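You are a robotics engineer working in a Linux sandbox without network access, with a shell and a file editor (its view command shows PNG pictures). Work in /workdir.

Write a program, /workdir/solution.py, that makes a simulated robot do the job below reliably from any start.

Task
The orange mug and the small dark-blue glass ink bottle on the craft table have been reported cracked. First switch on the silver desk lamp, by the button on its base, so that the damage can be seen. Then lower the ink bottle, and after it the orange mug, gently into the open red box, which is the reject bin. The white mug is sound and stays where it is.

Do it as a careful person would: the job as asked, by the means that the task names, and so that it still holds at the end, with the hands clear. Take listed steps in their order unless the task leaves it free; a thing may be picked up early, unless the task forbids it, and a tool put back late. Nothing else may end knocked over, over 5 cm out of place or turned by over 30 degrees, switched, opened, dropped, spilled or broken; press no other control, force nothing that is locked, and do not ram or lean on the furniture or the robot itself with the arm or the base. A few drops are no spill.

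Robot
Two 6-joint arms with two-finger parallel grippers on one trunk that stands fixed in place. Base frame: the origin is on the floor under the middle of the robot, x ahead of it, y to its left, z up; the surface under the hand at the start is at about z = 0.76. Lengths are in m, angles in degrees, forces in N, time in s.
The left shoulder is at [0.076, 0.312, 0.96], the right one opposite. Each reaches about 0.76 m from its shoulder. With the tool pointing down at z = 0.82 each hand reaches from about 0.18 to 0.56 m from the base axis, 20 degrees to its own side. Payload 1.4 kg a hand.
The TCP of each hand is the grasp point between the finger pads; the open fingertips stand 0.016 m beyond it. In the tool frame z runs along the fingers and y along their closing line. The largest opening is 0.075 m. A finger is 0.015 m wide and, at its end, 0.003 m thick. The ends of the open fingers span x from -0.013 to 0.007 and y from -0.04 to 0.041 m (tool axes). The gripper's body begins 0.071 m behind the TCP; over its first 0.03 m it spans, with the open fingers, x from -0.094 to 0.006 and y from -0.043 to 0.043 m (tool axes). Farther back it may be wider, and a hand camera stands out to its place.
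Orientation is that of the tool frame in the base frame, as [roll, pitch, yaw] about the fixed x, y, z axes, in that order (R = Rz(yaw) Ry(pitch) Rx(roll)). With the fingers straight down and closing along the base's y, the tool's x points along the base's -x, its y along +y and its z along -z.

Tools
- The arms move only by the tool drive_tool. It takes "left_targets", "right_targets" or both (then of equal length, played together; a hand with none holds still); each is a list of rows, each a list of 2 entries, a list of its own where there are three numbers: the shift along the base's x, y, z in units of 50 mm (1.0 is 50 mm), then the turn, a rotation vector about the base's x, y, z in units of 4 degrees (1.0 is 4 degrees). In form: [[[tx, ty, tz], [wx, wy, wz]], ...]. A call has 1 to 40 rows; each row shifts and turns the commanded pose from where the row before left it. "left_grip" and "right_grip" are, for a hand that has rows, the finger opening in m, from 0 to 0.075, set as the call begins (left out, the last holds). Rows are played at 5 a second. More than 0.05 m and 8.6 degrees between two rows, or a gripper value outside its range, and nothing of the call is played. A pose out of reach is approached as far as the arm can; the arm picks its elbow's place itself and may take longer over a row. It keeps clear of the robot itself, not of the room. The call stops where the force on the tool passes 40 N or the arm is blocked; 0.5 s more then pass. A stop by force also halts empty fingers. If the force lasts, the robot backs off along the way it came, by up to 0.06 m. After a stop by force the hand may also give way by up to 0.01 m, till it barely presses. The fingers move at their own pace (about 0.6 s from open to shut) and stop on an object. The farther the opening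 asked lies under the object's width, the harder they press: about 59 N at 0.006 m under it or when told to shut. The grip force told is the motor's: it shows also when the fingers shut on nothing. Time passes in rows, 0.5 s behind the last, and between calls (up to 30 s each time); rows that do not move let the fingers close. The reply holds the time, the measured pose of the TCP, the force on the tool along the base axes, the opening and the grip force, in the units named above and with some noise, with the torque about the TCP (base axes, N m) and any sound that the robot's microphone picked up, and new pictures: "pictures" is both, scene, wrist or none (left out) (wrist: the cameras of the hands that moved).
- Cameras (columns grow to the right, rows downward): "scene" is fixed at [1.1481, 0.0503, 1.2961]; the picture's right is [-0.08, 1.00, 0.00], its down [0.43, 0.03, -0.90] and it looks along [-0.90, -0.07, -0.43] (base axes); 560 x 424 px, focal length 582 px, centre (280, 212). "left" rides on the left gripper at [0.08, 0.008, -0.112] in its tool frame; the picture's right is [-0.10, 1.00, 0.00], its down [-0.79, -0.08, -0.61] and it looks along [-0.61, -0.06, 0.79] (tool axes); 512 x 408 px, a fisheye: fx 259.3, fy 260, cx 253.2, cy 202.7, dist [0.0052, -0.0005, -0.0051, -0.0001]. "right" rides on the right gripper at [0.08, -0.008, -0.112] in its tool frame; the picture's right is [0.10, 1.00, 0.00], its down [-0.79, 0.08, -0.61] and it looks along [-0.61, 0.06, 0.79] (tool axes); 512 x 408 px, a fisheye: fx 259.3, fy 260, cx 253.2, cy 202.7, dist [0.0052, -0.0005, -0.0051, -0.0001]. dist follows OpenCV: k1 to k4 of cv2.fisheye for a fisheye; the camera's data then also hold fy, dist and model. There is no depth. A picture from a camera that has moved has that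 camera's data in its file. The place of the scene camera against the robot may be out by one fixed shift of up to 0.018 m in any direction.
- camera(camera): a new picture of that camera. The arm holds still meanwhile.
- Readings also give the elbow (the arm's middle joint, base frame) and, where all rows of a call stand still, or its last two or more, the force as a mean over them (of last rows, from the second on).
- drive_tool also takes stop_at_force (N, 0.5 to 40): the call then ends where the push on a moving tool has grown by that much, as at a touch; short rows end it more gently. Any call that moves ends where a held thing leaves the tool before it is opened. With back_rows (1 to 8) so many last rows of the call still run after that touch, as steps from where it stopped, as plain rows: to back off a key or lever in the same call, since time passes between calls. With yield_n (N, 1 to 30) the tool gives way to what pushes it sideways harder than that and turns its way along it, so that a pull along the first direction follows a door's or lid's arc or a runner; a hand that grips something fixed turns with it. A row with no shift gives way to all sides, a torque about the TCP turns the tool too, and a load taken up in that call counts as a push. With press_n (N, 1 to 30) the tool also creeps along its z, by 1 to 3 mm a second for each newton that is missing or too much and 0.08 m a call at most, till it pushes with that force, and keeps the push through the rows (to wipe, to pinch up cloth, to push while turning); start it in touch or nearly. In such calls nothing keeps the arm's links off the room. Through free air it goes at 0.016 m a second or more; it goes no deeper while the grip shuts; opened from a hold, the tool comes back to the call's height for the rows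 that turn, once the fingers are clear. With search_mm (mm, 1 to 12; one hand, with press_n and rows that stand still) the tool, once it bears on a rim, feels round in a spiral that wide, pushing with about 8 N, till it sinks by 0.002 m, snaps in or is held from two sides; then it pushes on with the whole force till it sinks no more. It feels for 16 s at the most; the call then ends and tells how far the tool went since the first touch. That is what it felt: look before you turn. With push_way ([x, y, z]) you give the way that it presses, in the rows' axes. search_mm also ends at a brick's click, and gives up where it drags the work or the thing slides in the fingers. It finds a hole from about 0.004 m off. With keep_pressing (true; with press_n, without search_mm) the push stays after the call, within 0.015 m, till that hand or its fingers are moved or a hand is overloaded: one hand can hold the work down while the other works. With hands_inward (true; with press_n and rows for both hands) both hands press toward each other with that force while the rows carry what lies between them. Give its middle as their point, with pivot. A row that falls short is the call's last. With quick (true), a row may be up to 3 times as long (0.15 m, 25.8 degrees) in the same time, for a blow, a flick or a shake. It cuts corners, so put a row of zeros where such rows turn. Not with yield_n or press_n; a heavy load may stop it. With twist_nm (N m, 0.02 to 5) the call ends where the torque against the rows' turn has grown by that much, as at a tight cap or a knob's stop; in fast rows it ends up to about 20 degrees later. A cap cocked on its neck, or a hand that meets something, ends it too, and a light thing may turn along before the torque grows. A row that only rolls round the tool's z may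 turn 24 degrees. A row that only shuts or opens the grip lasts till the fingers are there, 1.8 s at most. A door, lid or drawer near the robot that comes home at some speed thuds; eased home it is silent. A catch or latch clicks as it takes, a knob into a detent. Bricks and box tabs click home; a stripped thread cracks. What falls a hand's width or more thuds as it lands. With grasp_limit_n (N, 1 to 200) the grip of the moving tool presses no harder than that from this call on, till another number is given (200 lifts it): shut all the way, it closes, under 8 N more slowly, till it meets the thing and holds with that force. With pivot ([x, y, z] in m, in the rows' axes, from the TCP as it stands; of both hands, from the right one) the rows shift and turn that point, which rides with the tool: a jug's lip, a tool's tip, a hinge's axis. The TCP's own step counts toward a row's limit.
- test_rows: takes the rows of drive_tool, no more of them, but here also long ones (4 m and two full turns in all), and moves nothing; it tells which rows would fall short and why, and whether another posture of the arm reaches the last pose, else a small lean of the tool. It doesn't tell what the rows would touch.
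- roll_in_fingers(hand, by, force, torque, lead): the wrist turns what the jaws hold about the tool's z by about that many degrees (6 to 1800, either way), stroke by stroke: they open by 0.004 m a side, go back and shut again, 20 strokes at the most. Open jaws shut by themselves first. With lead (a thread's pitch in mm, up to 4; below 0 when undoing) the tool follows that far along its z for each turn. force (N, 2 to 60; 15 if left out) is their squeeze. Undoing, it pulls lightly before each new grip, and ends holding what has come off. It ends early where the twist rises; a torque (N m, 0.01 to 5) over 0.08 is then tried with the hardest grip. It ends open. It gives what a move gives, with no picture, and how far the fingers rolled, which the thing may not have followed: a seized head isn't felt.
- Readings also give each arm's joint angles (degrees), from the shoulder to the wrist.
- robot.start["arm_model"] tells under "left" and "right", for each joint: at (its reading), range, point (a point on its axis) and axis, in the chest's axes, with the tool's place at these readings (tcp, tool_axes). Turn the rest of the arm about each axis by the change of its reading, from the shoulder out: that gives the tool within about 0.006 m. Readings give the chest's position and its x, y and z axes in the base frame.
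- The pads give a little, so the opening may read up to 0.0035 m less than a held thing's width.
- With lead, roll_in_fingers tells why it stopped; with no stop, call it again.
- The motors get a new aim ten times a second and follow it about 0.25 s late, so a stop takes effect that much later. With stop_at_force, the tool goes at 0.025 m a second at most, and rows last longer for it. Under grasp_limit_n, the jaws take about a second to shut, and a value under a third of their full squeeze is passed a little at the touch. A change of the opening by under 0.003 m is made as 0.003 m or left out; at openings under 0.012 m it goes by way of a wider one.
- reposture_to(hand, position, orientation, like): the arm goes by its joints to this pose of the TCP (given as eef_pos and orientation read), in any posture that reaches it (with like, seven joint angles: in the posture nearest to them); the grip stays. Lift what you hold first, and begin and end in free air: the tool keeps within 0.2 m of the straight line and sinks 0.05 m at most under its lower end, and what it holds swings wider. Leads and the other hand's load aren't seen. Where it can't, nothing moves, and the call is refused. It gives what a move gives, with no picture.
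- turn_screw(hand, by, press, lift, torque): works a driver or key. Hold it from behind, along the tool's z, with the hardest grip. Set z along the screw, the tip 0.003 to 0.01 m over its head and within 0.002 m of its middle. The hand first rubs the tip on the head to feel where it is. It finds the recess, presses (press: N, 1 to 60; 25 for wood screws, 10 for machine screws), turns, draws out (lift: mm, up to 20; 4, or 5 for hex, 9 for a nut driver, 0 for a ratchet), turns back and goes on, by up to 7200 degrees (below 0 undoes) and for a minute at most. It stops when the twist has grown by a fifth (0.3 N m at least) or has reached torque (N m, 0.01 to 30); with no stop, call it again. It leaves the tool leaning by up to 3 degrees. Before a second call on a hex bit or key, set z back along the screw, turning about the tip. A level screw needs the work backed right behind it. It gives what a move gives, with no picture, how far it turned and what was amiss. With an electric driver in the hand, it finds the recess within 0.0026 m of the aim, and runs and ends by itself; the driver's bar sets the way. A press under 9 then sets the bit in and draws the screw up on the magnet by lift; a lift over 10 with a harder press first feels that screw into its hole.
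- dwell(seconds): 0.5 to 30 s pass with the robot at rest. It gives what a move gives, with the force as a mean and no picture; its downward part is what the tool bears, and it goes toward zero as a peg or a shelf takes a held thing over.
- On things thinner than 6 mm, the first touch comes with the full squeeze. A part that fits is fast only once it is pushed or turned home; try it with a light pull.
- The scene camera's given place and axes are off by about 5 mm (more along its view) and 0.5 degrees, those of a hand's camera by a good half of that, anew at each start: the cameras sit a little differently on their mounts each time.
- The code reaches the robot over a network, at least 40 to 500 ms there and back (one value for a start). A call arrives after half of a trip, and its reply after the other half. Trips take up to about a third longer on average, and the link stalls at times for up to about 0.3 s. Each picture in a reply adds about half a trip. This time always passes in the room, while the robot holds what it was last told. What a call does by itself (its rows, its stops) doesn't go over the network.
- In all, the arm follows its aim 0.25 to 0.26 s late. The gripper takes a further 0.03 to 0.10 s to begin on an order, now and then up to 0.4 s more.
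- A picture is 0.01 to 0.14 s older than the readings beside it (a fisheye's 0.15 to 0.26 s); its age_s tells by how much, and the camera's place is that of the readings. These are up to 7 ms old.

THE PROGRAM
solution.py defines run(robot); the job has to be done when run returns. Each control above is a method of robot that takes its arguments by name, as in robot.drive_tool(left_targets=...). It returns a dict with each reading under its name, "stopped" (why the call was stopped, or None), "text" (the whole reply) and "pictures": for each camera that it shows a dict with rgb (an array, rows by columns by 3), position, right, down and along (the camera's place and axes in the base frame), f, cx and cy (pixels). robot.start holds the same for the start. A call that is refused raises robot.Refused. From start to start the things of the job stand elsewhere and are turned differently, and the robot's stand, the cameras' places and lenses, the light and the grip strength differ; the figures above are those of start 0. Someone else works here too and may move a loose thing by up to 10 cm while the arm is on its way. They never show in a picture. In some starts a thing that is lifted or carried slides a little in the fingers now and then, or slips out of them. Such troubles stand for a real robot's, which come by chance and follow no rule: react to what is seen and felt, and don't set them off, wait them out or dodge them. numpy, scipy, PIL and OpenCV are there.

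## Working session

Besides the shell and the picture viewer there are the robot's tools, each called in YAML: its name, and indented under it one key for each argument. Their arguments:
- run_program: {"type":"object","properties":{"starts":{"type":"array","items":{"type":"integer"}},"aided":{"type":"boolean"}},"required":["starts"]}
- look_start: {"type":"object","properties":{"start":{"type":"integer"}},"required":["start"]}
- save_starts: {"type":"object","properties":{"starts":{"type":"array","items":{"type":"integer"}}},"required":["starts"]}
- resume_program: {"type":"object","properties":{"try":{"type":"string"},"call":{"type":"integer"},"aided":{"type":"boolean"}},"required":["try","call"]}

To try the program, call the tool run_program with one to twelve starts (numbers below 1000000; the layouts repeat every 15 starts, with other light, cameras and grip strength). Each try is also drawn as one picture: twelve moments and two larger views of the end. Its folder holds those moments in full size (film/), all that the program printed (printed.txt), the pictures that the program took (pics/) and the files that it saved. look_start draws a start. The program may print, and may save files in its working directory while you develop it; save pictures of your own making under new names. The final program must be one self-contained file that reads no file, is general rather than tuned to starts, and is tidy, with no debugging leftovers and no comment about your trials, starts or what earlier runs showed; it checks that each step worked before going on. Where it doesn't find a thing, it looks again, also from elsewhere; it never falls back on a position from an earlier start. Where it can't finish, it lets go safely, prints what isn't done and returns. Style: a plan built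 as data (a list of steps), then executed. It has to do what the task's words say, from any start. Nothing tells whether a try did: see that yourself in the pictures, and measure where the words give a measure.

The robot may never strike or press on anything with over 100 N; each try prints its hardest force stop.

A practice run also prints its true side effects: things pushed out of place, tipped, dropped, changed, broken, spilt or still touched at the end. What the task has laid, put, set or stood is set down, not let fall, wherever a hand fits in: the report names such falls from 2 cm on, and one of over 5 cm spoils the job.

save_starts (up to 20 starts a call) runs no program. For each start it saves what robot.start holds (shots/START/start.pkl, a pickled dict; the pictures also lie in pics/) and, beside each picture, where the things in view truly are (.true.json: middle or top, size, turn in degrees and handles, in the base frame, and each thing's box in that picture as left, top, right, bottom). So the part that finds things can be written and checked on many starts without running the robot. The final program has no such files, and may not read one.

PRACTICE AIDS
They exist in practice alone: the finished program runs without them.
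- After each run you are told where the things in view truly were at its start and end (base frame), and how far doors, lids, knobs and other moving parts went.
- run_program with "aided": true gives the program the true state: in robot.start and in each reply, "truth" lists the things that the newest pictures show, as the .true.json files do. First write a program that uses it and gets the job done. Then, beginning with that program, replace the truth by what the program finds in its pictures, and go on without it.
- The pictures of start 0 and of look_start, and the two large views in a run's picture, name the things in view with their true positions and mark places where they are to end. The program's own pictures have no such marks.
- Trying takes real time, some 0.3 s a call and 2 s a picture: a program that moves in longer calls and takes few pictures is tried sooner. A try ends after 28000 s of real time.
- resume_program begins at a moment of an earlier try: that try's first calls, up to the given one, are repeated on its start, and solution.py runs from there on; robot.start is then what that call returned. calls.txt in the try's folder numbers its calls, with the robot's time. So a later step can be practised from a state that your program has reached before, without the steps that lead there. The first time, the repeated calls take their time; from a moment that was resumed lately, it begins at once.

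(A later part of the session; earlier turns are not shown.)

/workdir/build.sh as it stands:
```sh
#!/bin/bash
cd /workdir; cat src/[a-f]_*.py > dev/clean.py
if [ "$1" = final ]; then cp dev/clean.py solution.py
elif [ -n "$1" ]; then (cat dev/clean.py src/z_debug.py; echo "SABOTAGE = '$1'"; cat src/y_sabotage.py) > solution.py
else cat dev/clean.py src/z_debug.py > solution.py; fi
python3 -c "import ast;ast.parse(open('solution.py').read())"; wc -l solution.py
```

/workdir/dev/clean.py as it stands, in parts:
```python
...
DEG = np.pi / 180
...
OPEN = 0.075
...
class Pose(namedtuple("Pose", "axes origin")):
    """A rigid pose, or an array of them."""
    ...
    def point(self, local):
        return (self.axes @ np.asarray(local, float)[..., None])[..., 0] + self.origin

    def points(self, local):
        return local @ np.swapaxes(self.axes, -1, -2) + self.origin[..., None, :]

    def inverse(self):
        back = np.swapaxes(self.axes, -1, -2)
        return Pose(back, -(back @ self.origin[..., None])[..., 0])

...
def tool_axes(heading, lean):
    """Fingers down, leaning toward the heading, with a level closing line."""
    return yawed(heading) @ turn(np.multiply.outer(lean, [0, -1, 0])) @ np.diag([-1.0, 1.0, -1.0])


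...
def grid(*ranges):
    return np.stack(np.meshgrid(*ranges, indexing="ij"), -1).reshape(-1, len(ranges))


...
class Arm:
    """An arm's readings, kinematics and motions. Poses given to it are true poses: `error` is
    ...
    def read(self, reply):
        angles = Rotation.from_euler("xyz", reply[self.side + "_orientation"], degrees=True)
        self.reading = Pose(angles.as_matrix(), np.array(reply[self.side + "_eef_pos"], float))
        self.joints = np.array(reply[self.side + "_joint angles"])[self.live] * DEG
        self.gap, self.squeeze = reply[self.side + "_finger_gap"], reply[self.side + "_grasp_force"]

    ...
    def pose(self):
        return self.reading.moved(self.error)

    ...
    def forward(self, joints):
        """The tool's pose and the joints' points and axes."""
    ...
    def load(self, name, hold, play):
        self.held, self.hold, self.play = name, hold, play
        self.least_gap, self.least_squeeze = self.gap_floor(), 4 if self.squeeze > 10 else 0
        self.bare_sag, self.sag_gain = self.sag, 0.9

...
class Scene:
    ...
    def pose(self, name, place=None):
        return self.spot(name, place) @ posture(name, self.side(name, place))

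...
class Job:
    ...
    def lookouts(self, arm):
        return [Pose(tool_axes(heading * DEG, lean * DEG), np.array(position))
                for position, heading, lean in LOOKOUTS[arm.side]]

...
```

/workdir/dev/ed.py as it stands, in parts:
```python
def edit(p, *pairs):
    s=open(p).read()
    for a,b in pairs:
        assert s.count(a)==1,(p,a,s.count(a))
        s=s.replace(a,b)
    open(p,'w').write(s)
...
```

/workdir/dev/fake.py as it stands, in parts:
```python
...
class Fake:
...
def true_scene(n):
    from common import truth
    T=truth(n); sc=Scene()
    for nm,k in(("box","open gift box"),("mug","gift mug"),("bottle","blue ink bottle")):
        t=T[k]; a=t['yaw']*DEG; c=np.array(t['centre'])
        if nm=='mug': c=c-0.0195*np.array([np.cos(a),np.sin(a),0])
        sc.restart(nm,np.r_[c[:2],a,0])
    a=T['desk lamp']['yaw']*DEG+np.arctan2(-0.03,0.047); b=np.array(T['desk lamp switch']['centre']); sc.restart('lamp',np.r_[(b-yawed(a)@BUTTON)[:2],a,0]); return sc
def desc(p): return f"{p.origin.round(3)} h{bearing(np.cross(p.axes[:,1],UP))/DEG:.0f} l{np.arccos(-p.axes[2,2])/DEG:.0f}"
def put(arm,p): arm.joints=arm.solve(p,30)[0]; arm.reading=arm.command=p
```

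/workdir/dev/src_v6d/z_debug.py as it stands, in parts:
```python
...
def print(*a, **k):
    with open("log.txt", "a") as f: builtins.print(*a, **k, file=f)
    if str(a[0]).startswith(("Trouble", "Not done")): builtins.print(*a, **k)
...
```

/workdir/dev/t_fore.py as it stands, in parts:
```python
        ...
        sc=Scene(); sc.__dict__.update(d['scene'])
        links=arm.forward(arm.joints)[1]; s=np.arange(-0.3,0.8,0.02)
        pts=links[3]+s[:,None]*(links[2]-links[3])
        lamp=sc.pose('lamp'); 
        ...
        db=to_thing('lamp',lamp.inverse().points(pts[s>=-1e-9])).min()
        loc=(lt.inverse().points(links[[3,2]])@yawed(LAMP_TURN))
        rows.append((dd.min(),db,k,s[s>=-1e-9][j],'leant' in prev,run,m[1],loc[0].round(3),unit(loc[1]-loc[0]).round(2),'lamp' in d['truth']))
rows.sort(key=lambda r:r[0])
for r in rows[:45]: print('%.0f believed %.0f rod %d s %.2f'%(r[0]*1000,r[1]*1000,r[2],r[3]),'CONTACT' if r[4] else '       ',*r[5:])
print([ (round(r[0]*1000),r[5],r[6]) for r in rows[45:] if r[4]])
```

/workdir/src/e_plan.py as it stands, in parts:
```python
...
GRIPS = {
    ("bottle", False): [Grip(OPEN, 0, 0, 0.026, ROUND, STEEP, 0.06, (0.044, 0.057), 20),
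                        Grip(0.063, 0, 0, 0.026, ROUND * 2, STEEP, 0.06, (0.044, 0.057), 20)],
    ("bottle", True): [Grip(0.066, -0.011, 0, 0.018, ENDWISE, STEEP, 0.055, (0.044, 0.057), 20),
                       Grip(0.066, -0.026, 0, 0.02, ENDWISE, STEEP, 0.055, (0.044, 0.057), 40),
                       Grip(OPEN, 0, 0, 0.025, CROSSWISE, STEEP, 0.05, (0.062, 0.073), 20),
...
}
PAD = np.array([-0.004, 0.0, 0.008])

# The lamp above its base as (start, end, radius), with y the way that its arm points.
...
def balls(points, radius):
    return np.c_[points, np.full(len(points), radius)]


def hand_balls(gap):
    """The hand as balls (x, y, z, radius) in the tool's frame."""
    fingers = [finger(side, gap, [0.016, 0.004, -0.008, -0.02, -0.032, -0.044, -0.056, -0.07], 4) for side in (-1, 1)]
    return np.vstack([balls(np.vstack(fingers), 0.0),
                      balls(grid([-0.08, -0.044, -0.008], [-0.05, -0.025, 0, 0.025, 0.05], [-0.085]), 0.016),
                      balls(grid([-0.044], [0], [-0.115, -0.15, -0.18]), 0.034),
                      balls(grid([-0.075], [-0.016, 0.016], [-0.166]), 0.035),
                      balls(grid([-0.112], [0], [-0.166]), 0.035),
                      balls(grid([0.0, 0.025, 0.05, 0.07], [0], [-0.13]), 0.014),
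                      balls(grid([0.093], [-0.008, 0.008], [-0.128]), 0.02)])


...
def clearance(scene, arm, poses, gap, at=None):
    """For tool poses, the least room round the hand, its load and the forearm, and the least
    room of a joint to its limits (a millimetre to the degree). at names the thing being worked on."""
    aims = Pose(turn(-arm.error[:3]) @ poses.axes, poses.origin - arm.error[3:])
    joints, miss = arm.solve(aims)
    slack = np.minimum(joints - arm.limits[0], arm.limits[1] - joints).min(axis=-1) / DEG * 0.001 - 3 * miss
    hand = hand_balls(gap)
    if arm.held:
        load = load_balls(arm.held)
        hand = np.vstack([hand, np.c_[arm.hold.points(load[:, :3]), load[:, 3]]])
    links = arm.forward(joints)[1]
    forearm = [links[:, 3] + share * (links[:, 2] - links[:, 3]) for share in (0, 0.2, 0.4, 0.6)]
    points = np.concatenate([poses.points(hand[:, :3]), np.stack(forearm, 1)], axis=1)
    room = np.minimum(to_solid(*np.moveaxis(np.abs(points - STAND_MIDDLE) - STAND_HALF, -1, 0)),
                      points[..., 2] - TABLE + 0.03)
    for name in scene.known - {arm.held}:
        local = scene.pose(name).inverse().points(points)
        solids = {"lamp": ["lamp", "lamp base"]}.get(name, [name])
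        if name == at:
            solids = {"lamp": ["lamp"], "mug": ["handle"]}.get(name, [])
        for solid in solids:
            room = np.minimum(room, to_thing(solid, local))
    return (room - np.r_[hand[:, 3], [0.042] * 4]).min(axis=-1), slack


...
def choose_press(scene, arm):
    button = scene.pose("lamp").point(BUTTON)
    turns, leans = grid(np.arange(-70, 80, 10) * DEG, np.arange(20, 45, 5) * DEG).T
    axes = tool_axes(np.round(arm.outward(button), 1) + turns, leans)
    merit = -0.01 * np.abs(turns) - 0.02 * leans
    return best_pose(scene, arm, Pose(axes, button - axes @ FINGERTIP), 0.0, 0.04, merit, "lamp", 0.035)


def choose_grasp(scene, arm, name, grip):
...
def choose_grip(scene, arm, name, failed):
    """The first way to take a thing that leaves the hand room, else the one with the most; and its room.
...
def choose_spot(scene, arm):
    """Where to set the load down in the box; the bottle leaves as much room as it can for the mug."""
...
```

```bash
cd /workdir/dev && python3 - <<'E'
s=open('t_fore.py').read()
s=s.replace("links=arm.forward(arm.joints)[1]; s=np.arange(-0.3,0.8,0.02)\n        pts=links[3]+s[:,None]*(links[2]-links[3])","_,links,hg=arm.forward(arm.joints); s=np.array([0.028])\n        pts=links[4]-s[:,None]*hg[4]")
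s=s.replace("lt.inverse().points(links[[3,2]])","lt.inverse().points(np.array([pts[0],links[4]]))").replace("rows[:45]","rows[:26]").replace("rows[45:]","rows[26:]")
open('t_fore2.py','w').write(s)
E
OMP_NUM_THREADS=1 python3 t_fore2.py; OMP_NUM_THREADS=1 python3 - <<'E'
import pickle,numpy as np,glob
from clean import *
for p in sorted(glob.glob('../runs/044_start456/look01*.pkl'))[:4]:
    d=pickle.load(open(p,'rb'))
    arm=Arm.__new__(Arm); arm.__dict__.update({a: Pose(*b) if isinstance(b, tuple) and len(b) == 2 else b for a, b in d['arm'].items()})
    tool,pts,axes=arm.forward(arm.joints)
    print(arm.side,(arm.joints/DEG).round(0),tool.inverse().points(pts)[4].round(3),(axes@tool.axes)[4].round(2))
E
```

```text
11 believed 11 rod 0 s 0.03 CONTACT 034_start357 91 [-0.022 -0.062  0.297] [-0.61 -0.58 -0.54] True
11 believed 11 rod 0 s 0.03 CONTACT 034_start346 52 [-0.019 -0.066  0.264] [-0.7  -0.69 -0.16] True
13 believed 5 rod 0 s 0.03 CONTACT 043_start441 46 [-0.029 -0.051  0.25 ] [-0.84 -0.54 -0.07] True
13 believed 14 rod 0 s 0.03         034_start356 55 [-0.03  -0.028  0.225] [-0.7  -0.69  0.17] True
18 believed 18 rod 0 s 0.03         034_start356 70 [-0.036 -0.028  0.183] [-0.71 -0.7   0.05] True
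18 believed 16 rod 0 s 0.03 CONTACT 034_start357 89 [-0.02  -0.077  0.292] [-0.63 -0.55 -0.54] True
18 believed 19 rod 0 s 0.03         034_start356 59 [-0.036 -0.039  0.232] [-0.72 -0.69  0.05] True
20 believed 12 rod 0 s 0.03         043_start441 53 [-0.034 -0.048  0.195] [-0.85 -0.53 -0.06] True
20 believed 12 rod 0 s 0.03         043_start441 51 [-0.032 -0.051  0.193] [-0.85 -0.52 -0.08] True
20 believed 18 rod 0 s 0.03 CONTACT 034_start357 77 [-0.025 -0.076  0.293] [-0.63 -0.56 -0.54] True
20 believed 17 rod 0 s 0.03 CONTACT 034_start351 62 [ 0.015 -0.08   0.299] [-0.83 -0.55 -0.03] True
21 believed 21 rod 0 s 0.03 CONTACT 034_start356 67 [-0.038 -0.036  0.189] [-0.71 -0.7   0.02] True
22 believed 21 rod 0 s 0.03         040_start434 28 [-0.02  -0.079  0.265] [-0.76 -0.65 -0.06] True
22 believed 18 rod 2 s 0.03         034_start356 76 [-0.038 -0.03   0.283] [-0.74 -0.66  0.13] True
22 believed 22 rod 0 s 0.03         034_start356 53 [-0.04  -0.045  0.24 ] [-0.72 -0.69 -0.03] True
23 believed 13 rod 2 s 0.03         043_start441 59 [-0.038 -0.042  0.307] [-0.86 -0.5  -0.02] True
23 believed 20 rod 0 s 0.03         034_start346 57 [-0.027 -0.065  0.207] [-0.74 -0.65 -0.16] True
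24 believed 23 rod 0 s 0.03         034_start357 61 [-0.032 -0.076  0.289] [-0.6  -0.57 -0.56] True
25 believed 22 rod 0 s 0.03         044_start456 50 [-0.007 -0.087  0.264] [-0.81 -0.55 -0.19] True
27 believed 24 rod 0 s 0.03         044_start456 69 [-0.019 -0.081  0.31 ] [-0.86 -0.49 -0.14] True
29 believed 22 rod 2 s 0.03         034_start346 63 [-0.035 -0.064  0.313] [-0.78 -0.62 -0.1 ] True
30 believed 36 rod 0 s 0.03         039_start410 27 [-0.041 -0.073  0.281] [-0.67 -0.72 -0.19] True
31 believed 28 rod 0 s 0.03         044_start456 58 [-0.01  -0.082  0.207] [-0.82 -0.55 -0.18] True
31 believed 35 rod 0 s 0.03         034_start352 49 [-0.034 -0.082  0.274] [-0.74 -0.59 -0.33] True
31 believed 29 rod 0 s 0.03         044_start456 64 [-0.014 -0.084  0.316] [-0.85 -0.52 -0.14] True
32 believed 16 rod 0 s 0.03         034_start357 103 [-0.049 -0.042  0.272] [-0.7  -0.55 -0.46] True
[(57, '034_start352', '63'), (324, '034_start356', '78')]
left [ 22. -10. 134.  18.  83. -10.] [-0.083  0.007 -0.166] [-0.98  0.18  0.  ]
left [ 23.  14. 125.   2.  83. -10.] [-0.083  0.007 -0.166] [-0.98  0.18  0.  ]
left [ 22.  22. 123.  -4.  83. -10.] [-0.083  0.007 -0.166] [-0.98  0.18  0.  ]
```

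```bash
cd /workdir/dev && cp clean.py clean_old.py && cat t_plan6.py; cat fake.py | head -40
```

```text
# standing mug: room for each grip and in the box afterwards; real layouts and random handle turns
from fake import *
from multiprocessing import Pool
def one(a_):
    n,k=a_; r=np.random.default_rng(n*100+k)
    f=Fake(n); j=Job(f); sc=true_scene(n); a=j.right; home=Pose(tool_axes(.2,.4),np.array([.33,-.08,1.03])); put(a,home)
    if k: sc.place('mug')[2]=r.uniform(-np.pi,np.pi)
    p,_=choose_grasp(sc,a,'bottle',choose_grip(sc,a,'bottle',[])[0]); put(a,p)
    a.held,a.hold,a.gap='bottle',p.inverse()@sc.pose('bottle'),.051; sc.known.discard('bottle')
    q,_=choose_spot(sc,a); sc.put('bottle',q@a.hold); a.held=None; a.gap=OPEN; out=[]; txt=[]
    for g in GRIPS['mug',False]:
        s=deepcopy(sc); put(a,home); a.held=None
        p,r1=choose_grasp(s,a,'mug',g); put(a,p); q3=a.joints[2]/DEG
        a.held,a.hold,a.gap='mug',p.inverse()@s.pose('mug'),.069 if g.slant else .007; s.known.discard('mug')
        q,r2=choose_spot(s,a); out+=[r1*1000,r2*1000]; txt.append(f"h{desc(p).split(' h')[1]} q3={q3:.0f} {r1*1000:.0f} -> h{desc(q).split(' h')[1]} {(s.pose('box').inverse().point((q@a.hold).origin)[:2]*1000).round(0)} {r2*1000:.0f}")
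    return n,k,sc.place('mug')[2]/DEG,out,txt
if __name__=='__main__':
    with Pool(2) as p: R=p.map(one,[(n,k) for n in [0,1,2,3,4,5,6,7,23,9,10,11,12,13,14] for k in range(4)])
    print(np.percentile([r[3] for r in R],[0,10,25,50],axis=0).round(0).T.tolist())
    for r in R:
        if r[1]==0 or min(r[3][:2])<6: print(r[0],r[1],'yaw %.0f'%r[2],' || '.join(r[4]))
import sys,pickle,numpy as np
sys.path.insert(0,'/workdir/dev')
from clean import *
class Fake:
    class Refused(Exception): pass
    def __init__(s,n): s.start=pickle.load(open(f'/workdir/shots/{n}/start.pkl','rb'))
    def camera(s,camera): return {'pictures':{camera:s.start['pictures'][camera]},'text':''}
def true_scene(n):
    from common import truth
    T=truth(n); sc=Scene()
    for nm,k in(("box","open gift box"),("mug","gift mug"),("bottle","blue ink bottle")):
        t=T[k]; a=t['yaw']*DEG; c=np.array(t['centre'])
        if nm=='mug': c=c-0.0195*np.array([np.cos(a),np.sin(a),0])
        sc.restart(nm,np.r_[c[:2],a,0])
    a=T['desk lamp']['yaw']*DEG+np.arctan2(-0.03,0.047); b=np.array(T['desk lamp switch']['centre']); sc.restart('lamp',np.r_[(b-yawed(a)@BUTTON)[:2],a,0]); return sc
def desc(p): return f"{p.origin.round(3)} h{bearing(np.cross(p.axes[:,1],UP))/DEG:.0f} l{np.arccos(-p.axes[2,2])/DEG:.0f}"
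def put(arm,p): arm.joints=arm.solve(p,30)[0]; arm.reading=arm.command=p
```

```bash
cd /workdir/dev && cat > t_plan8.py <<'E'
from fake import *
from multiprocessing import Pool
def one(n):
    f=Fake(n); j=Job(f); sc=true_scene(n); a=j.right; home=Pose(tool_axes(.2,.4),np.array([.33,-.08,1.03])); put(a,home)
    put(j.left,j.lookouts(j.left)[0]); p,r=choose_press(sc,j.left); txt=[f"press h{desc(p).split(' h')[1]} {r*1000:.0f}"]
    g=choose_grip(sc,a,'bottle',[])[0]; p,r=choose_grasp(sc,a,'bottle',g); put(a,p); txt.append(f"B{GRIPS['bottle',False].index(g) if 0 else int(g.opening<OPEN)} h{desc(p).split(' h')[1]} {r*1000:.0f}")
    a.held,a.hold,a.gap='bottle',p.inverse()@sc.pose('bottle'),.051; sc.known.discard('bottle')
    q,r=choose_spot(sc,a); sc.put('bottle',q@a.hold); a.held=None; a.gap=OPEN; txt.append(f"{r*1000:.0f}")
    put(a,home); g=choose_grip(sc,a,'mug',[])[0]; p,r=choose_grasp(sc,a,'mug',g); put(a,p); txt.append(f"M{int(g.opening<OPEN)} h{desc(p).split(' h')[1]} {r*1000:.0f}")
    a.held,a.hold,a.gap='mug',p.inverse()@sc.pose('mug'),.069 if g.slant else .007; sc.known.discard('mug')
    q,r=choose_spot(sc,a); txt.append(f"{r*1000:.0f}")
    return f"{n:2d} "+' | '.join(txt)
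if __name__=='__main__':
    with Pool(2) as p: print('\n'.join(p.map(one,[0,1,2,3,4,5,6,7,23,9,10,11,12,13,14])))
E
OMP_NUM_THREADS=1 python3 t_plan8.py > /tmp/p_old.txt; cd .. && python3 - <<'E'
import sys; sys.path.insert(0,'dev')
from ed import edit
edit('src/e_plan.py',
("""                      balls(grid([-0.075], [-0.016, 0.016], [-0.166]), 0.035),
                      balls(grid([-0.112], [0], [-0.166]), 0.035),
""",""),
("""    links = arm.forward(joints)[1]
    forearm = [links[:, 3] + share * (links[:, 2] - links[:, 3]) for share in (0, 0.2, 0.4, 0.6)]
""","""    tool, links, _ = arm.forward(joints)
    forearm = [links[:, 3] + share * (links[:, 2] - links[:, 3]) for share in (0, 0.2, 0.4, 0.6)]
    forearm.append(links[:, 4] + 0.3 * (links[:, 4] - tool.point(WRIST)))  # the wrist's motor stands out
"""),
("[0.042] * 4]","[0.042] * len(forearm)]"),
("PAD = np.array([-0.004, 0.0, 0.008])\n","PAD, WRIST = np.array([-0.004, 0.0, 0.008]), np.array([-0.044, 0.0, -0.166])\n"))
E
./build.sh "knock bottle"; cd dev; OMP_NUM_THREADS=1 python3 t_plan8.py > /tmp/p_new.txt; paste -d'\n' /tmp/p_old.txt /tmp/p_new.txt
```

```text
1672 solution.py
 0 press h-41 l40 21 | B0 h-4 l14 20 | 13 | M0 h24 l32 24 | 12
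 0 press h-41 l40 21 | B0 h-4 l18 21 | 12 | M0 h24 l32 24 | 12
 1 press h-37 l40 22 | B0 h46 l22 22 | 13 | M0 h40 l52 17 | 7
 1 press h-37 l40 22 | B0 h36 l18 26 | 12 | M0 h40 l52 17 | 11
 2 press h-39 l40 22 | B0 h16 l14 20 | 13 | M0 h34 l20 7 | 15
 2 press h-39 l40 22 | B0 h46 l18 17 | 12 | M0 h34 l20 7 | 12
 3 press h-41 l40 21 | B0 h52 l22 26 | 15 | M0 h64 l20 21 | 11
 3 press h-41 l40 21 | B0 h52 l18 27 | 12 | M0 h64 l20 21 | 7
 4 press h-41 l40 21 | B0 h46 l22 22 | 15 | M0 h40 l36 10 | 11
 4 press h-41 l40 21 | B0 h36 l18 26 | 12 | M0 h40 l36 10 | 11
 5 press h-39 l40 22 | B0 h96 l14 20 | 13 | M0 h34 l20 7 | 15
 5 press h-39 l40 22 | B0 h96 l18 16 | 12 | M0 h34 l20 7 | 15
 6 press h-33 l40 20 | B0 h34 l18 20 | 12 | M0 h29 l52 15 | 9
 6 press h-33 l40 20 | B0 h34 l18 27 | 12 | M0 h29 l52 15 | 9
 7 press h-37 l40 22 | B0 h34 l18 20 | 12 | M0 h34 l36 10 | 11
 7 press h-37 l40 22 | B0 h34 l18 27 | 12 | M0 h34 l36 10 | 11
23 press h-41 l40 22 | B0 h82 l14 21 | 13 | M0 h40 l28 9 | 11
23 press h-41 l40 22 | B0 h82 l18 22 | 12 | M0 h40 l28 9 | 11
 9 press h-37 l40 22 | B0 h46 l22 21 | 13 | M0 h40 l20 7 | 10
 9 press h-37 l40 22 | B0 h46 l22 21 | 13 | M0 h40 l20 7 | 10
10 press h-41 l40 21 | B0 h32 l18 21 | 12 | M0 h40 l44 13 | 12
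10 press h-41 l40 21 | B0 h42 l18 20 | 12 | M0 h40 l44 13 | 11
11 press h-39 l40 22 | B0 h0 l14 20 | 13 | M0 h-1 l20 21 | 11
11 press h-39 l40 22 | B0 h10 l22 22 | 13 | M0 h9 l36 20 | 10
12 press h-41 l40 21 | B0 h6 l30 21 | 12 | M0 h24 l24 19 | 11
12 press h-41 l40 21 | B0 h6 l30 21 | 12 | M0 h24 l24 19 | 11
13 press h-37 l40 22 | B0 h-4 l10 11 | 14 | M0 h34 l20 20 | 13
13 press h-37 l40 22 | B0 h-4 l14 10 | 13 | M0 h34 l20 20 | 13
14 press h-39 l40 22 | B0 h90 l14 20 | 13 | M0 h34 l20 7 | 11
14 press h-39 l40 22 | B0 h100 l18 21 | 12 | M0 h34 l20 7 | 11
```

```bash
cd /workdir && grep -h SABOT runs/034_start3{46,51,56,57}/log.txt | head; ./build.sh "fell bottle"
```

```text
SABOTAGE slack bottle at 0.112
SABOTAGE slack bottle at 0.059
SABOTAGE slack bottle at 0.112
SABOTAGE slack bottle at 0.041
1672 solution.py
```

run_program:
  starts: [346,351,356,357]
  aided: true

```text
start 346: the program ran to its end; ended at 190 s after 116 calls; force stops 0; side effects: none; picture: runs/045_start346/film.png
truly, at the start (base frame, m): desk lamp switch middle [0.402, 0.179, 0.782], slid to -0.0 (shut 0.0, open 0.002); blue ink bottle middle [0.37, 0.01, 0.794], turned -90.0 degrees; open gift box middle [0.432, -0.226, 0.8], turned 176.0 degrees; gift mug middle [0.509, 0.03, 0.805], turned 0.0 degrees; lid middle [0.37, 0.01, 0.823], turned -90.0 degrees; desk lamp middle [0.45, 0.25, 0.988], turned 179.0 degrees; transfer mug middle [0.449, -0.39, 0.805], turned 0.0 degrees; marker pen middle [0.59, -0.09, 0.769], turned -82.0 degrees; glue stick middle [0.61, 0.03, 0.808], turned -90.0 degrees
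truly, at the end (base frame, m): desk lamp switch middle [0.402, 0.179, 0.782], slid to -0.0 (shut 0.0, open 0.002); blue ink bottle middle [0.413, -0.255, 0.789], turned -73.0 degrees; open gift box middle [0.432, -0.222, 0.8], turned 176.0 degrees; gift mug middle [0.434, -0.183, 0.809], turned 10.0 degrees; desk lamp middle [0.45, 0.25, 0.988], turned 179.0 degrees; lid middle [0.384, -0.263, 0.788], turned -73.0 degrees; transfer mug middle [0.449, -0.39, 0.805], turned 0.0 degrees
truly, parts that move: desk lamp switch slides from 0 (shut) to 2 (open) mm: -0 at the start, -0 to 1 on the way, -0 at the end
Trouble (lower the ink bottle into the red box): the bottle slipped out of the fingers

start 351: the program ran to its end; ended at 233 s after 124 calls; force stops 0; side effects: none; picture: runs/045_start351/film.png
truly, at the start (base frame, m): desk lamp switch middle [0.453, 0.127, 0.782], slid to -0.0 (shut 0.0, open 0.002); blue ink bottle middle [0.42, -0.04, 0.794], turned -90.0 degrees; open gift box middle [0.482, -0.229, 0.8], turned 112.0 degrees; gift mug middle [0.559, -0.02, 0.805], turned 0.0 degrees; lid middle [0.42, -0.04, 0.823], turned -90.0 degrees; desk lamp middle [0.5, 0.199, 0.988], turned 180.0 degrees; transfer mug middle [0.499, -0.44, 0.805], turned 0.0 degrees; marker pen middle [0.64, -0.14, 0.769], turned -82.0 degrees
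truly, at the end (base frame, m): desk lamp switch middle [0.453, 0.127, 0.782], slid to -0.0 (shut 0.0, open 0.002); blue ink bottle middle [0.43, -0.204, 0.798], turned -171.0 degrees; open gift box middle [0.482, -0.229, 0.8], turned 112.0 degrees; gift mug middle [0.517, -0.23, 0.809], turned -36.0 degrees; lid middle [0.43, -0.204, 0.827], turned -171.0 degrees; desk lamp middle [0.5, 0.199, 0.988], turned 180.0 degrees; transfer mug middle [0.499, -0.44, 0.805], turned 0.0 degrees
truly, parts that move: desk lamp switch slides from 0 (shut) to 2 (open) mm: -0 at the start, -0 to 1.5 on the way, -0 at the end
Trouble (lower the ink bottle into the red box): the bottle slipped out of the fingers
Trouble (lower the ink bottle into the red box): the bottle slid in the fingers

start 356: the program ran to its end; ended at 157 s after 99 calls; force stops 0; side effects: none; picture: runs/045_start356/film.png
truly, at the start (base frame, m): desk lamp switch middle [0.403, 0.127, 0.782], slid to -0.0 (shut 0.0, open 0.002); blue ink bottle middle [0.37, -0.04, 0.794], turned -90.0 degrees; open gift box middle [0.438, -0.261, 0.8], turned 105.0 degrees; gift mug middle [0.489, -0.059, 0.805], turned -27.0 degrees; desk lamp middle [0.45, 0.199, 0.988], turned 180.0 degrees; lid middle [0.37, -0.04, 0.823], turned -90.0 degrees; invitation box middle [0.635, 0.15, 0.766], turned -93.0 degrees; invitation box middle [0.65, 0.32, 0.766], turned -91.0 degrees; transfer mug middle [0.449, -0.44, 0.805], turned 0.0 degrees; marker pen middle [0.59, -0.14, 0.769], turned -82.0 degrees; glue stick middle [0.61, -0.02, 0.808], turned -90.0 degrees; roll of washi tape middle [0.6, -0.28, 0.767], turned -90.0 degrees; pulp coaster middle [0.62, 0.5, 0.761], turned -90.0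 degrees; pencil middle [0.635, -0.14, 0.764], turned -95.0 degrees
truly, at the end (base frame, m): desk lamp switch middle [0.403, 0.127, 0.782], slid to -0.0 (shut 0.0, open 0.002); blue ink bottle middle [0.39, -0.23, 0.798], turned -132.0 degrees; open gift box middle [0.438, -0.261, 0.8], turned 105.0 degrees; gift mug middle [0.462, -0.287, 0.809], turned -21.0 degrees; lid middle [0.39, -0.23, 0.827], turned -132.0 degrees; desk lamp middle [0.45, 0.199, 0.988], turned 180.0 degrees; transfer mug middle [0.449, -0.44, 0.805], turned 0.0 degrees; pulp coaster middle [0.62, 0.5, 0.761], turned -90.0 degrees
truly, parts that move: desk lamp switch slides from 0 (shut) to 2 (open) mm: -0 at the start, -0 to 0.8 on the way, -0 at the end
Trouble (lower the ink bottle into the red box): the bottle slid in the fingers

start 357: the program ran to its end; ended at 219 s after 129 calls; force stops 0; side effects: none; picture: runs/045_start357/film.png
truly, at the start (base frame, m): desk lamp switch middle [0.453, 0.227, 0.782], slid to -0.0 (shut 0.0, open 0.002); blue ink bottle middle [0.42, 0.06, 0.794], turned -90.0 degrees; open gift box middle [0.439, -0.145, 0.8], turned 55.0 degrees; gift mug middle [0.525, 0.028, 0.805], turned -5.0 degrees; transfer mug middle [0.499, -0.34, 0.805], turned 0.0 degrees; roll of washi tape middle [0.65, -0.28, 0.767], turned -90.0 degrees; roll of washi tape middle [0.65, -0.18, 0.767], turned -90.0 degrees; roll of washi tape middle [0.68, -0.23, 0.767], turned -90.0 degrees; memo pad middle [0.69, -0.4, 0.764], turned -91.0 degrees; desk lamp middle [0.5, 0.299, 0.988], turned -180.0 degrees; lid middle [0.42, 0.06, 0.823], turned -90.0 degrees; marker pen middle [0.64, -0.04, 0.769], turned -82.0 degrees; memo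 pad middle [0.7, -0.51, 0.764], turned -94.0 degrees; pencil middle [0.685, -0.04, 0.764], turned -95.0 degrees
truly, at the end (base frame, m): desk lamp switch middle [0.453, 0.227, 0.782], slid to -0.0 (shut 0.0, open 0.002); blue ink bottle middle [0.442, -0.206, 0.798], turned 24.0 degrees; open gift box middle [0.439, -0.145, 0.8], turned 55.0 degrees; gift mug middle [0.467, -0.128, 0.809], turned -8.0 degrees; desk lamp middle [0.5, 0.299, 0.988], turned -180.0 degrees; lid middle [0.442, -0.206, 0.827], turned 24.0 degrees; transfer mug middle [0.499, -0.34, 0.805], turned 0.0 degrees
truly, parts that move: desk lamp switch slides from 0 (shut) to 2 (open) mm: -0 at the start, -0 to 1.3 on the way, -0 at the end
Trouble (lower the ink bottle into the red box): the bottle slipped out of the fingers
Trouble (lower the ink bottle into the red box): the bottle slid in the fingers
```

```bash
cd /workdir && grep -c leant runs/045*/log.txt; ./build.sh final && cp solution.py dev/final_v7.py && awk 'length>120' solution.py; python3 - <<'E'
import ast,re,collections
src=open('/workdir/solution.py').read(); t=ast.parse(src)
uses=collections.Counter(); defs=set()
for n in ast.walk(t):
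    if isinstance(n,ast.Name): (defs.add(n.id) if isinstance(n.ctx,ast.Store) else uses.update([n.id]))
    if isinstance(n,ast.Attribute): (defs.add(n.attr) if isinstance(n.ctx,ast.Store) else uses.update([n.attr]))
    if isinstance(n,(ast.FunctionDef,ast.ClassDef)): defs.add(n.name)
    if isinstance(n,ast.alias): defs.add(n.asname or n.name)
print('unused:',sorted(d for d in defs if not uses[d]))
for f in ast.walk(t):
    if isinstance(f,ast.FunctionDef):
        st={n.id for n in ast.walk(f) if isinstance(n,ast.Name) and isinstance(n.ctx,ast.Store)}|{a.arg for a in f.args.args}
        ld={n.id for n in ast.walk(f) if isinstance(n,ast.Name) and isinstance(n.ctx,ast.Load)}
        u=st-ld-{'_','self'}
        if u: print(f.name,u)
print(re.findall(r'open\(|pickle|truth|sleep|start \d|trial|debug',src))
E
grep -n "#" solution.py | sed 's/.*#/#/' | grep -v -- "-----" | cut -c1-130
```

```text
runs/045_start346/log.txt:0
runs/045_start351/log.txt:0
runs/045_start356/log.txt:0
runs/045_start357/log.txt:0
1511 solution.py
unused: ['_', '__init__', '__matmul__']
[]
# middle of its top; the lamp's x points to the button
# the corner that leads when the tool leans
# Each thing is a stack of convex parts, lowest first, with the colour class that marks them.
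# its sheen
# under its thinnest part
# how far joints trail their aim
# N m to the radian
# the thing in the fingers and its pose in the tool's frame
# how far it may tilt there
# under these, the load has slid
# how far joints rest from their aim, friction apart
# at a joint's end rows fall short untold
# the side of a lying mug whose handle rests on the table
# all of it stands out against the red
# things that may be either way up
# things that the last picture could not have shown
# a small thing that is cut by the picture's edge fits in too many ways
# seen from an end, it fits in many ways
# from the hand, a lying thing's tilt hardly shows
# The ways to take a thing that stands or lies, best first. The pads close on a point that is `along`
# the thing's x, `aside` of it along the closing line, and at a height. Headings count from the thing's
# x if it lies, else from the way the arm reaches. `gaps` bound the opening of a good hold, and
# `rolls` are turns of the whole grip about the thing's axis. The mug barely fits between the fingers,
# so they come in at a `slant`, past its rim. `play` is how far a thing may tilt in the grip.
# A lying mug is taken lightly by one end.
# The lamp above its base as (start, end, radius), with y the way that its arm points.
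# the wrist's motor stands out
# centres a slanted finger inside the mug
# Places to look from: position, heading and lean.
# turn, and distance short of the middle
# of a load that is still in the fingers
# top toward the robot
# newtons
# the hand may brush past a thing where there is no other way
# a near look tells which way up it is
# until it holds
# from so low it may be hidden; then the fingers' gap will tell
# keeps it within the room it took up
# soft pushes through air go askew
# it may have been knocked askew
```

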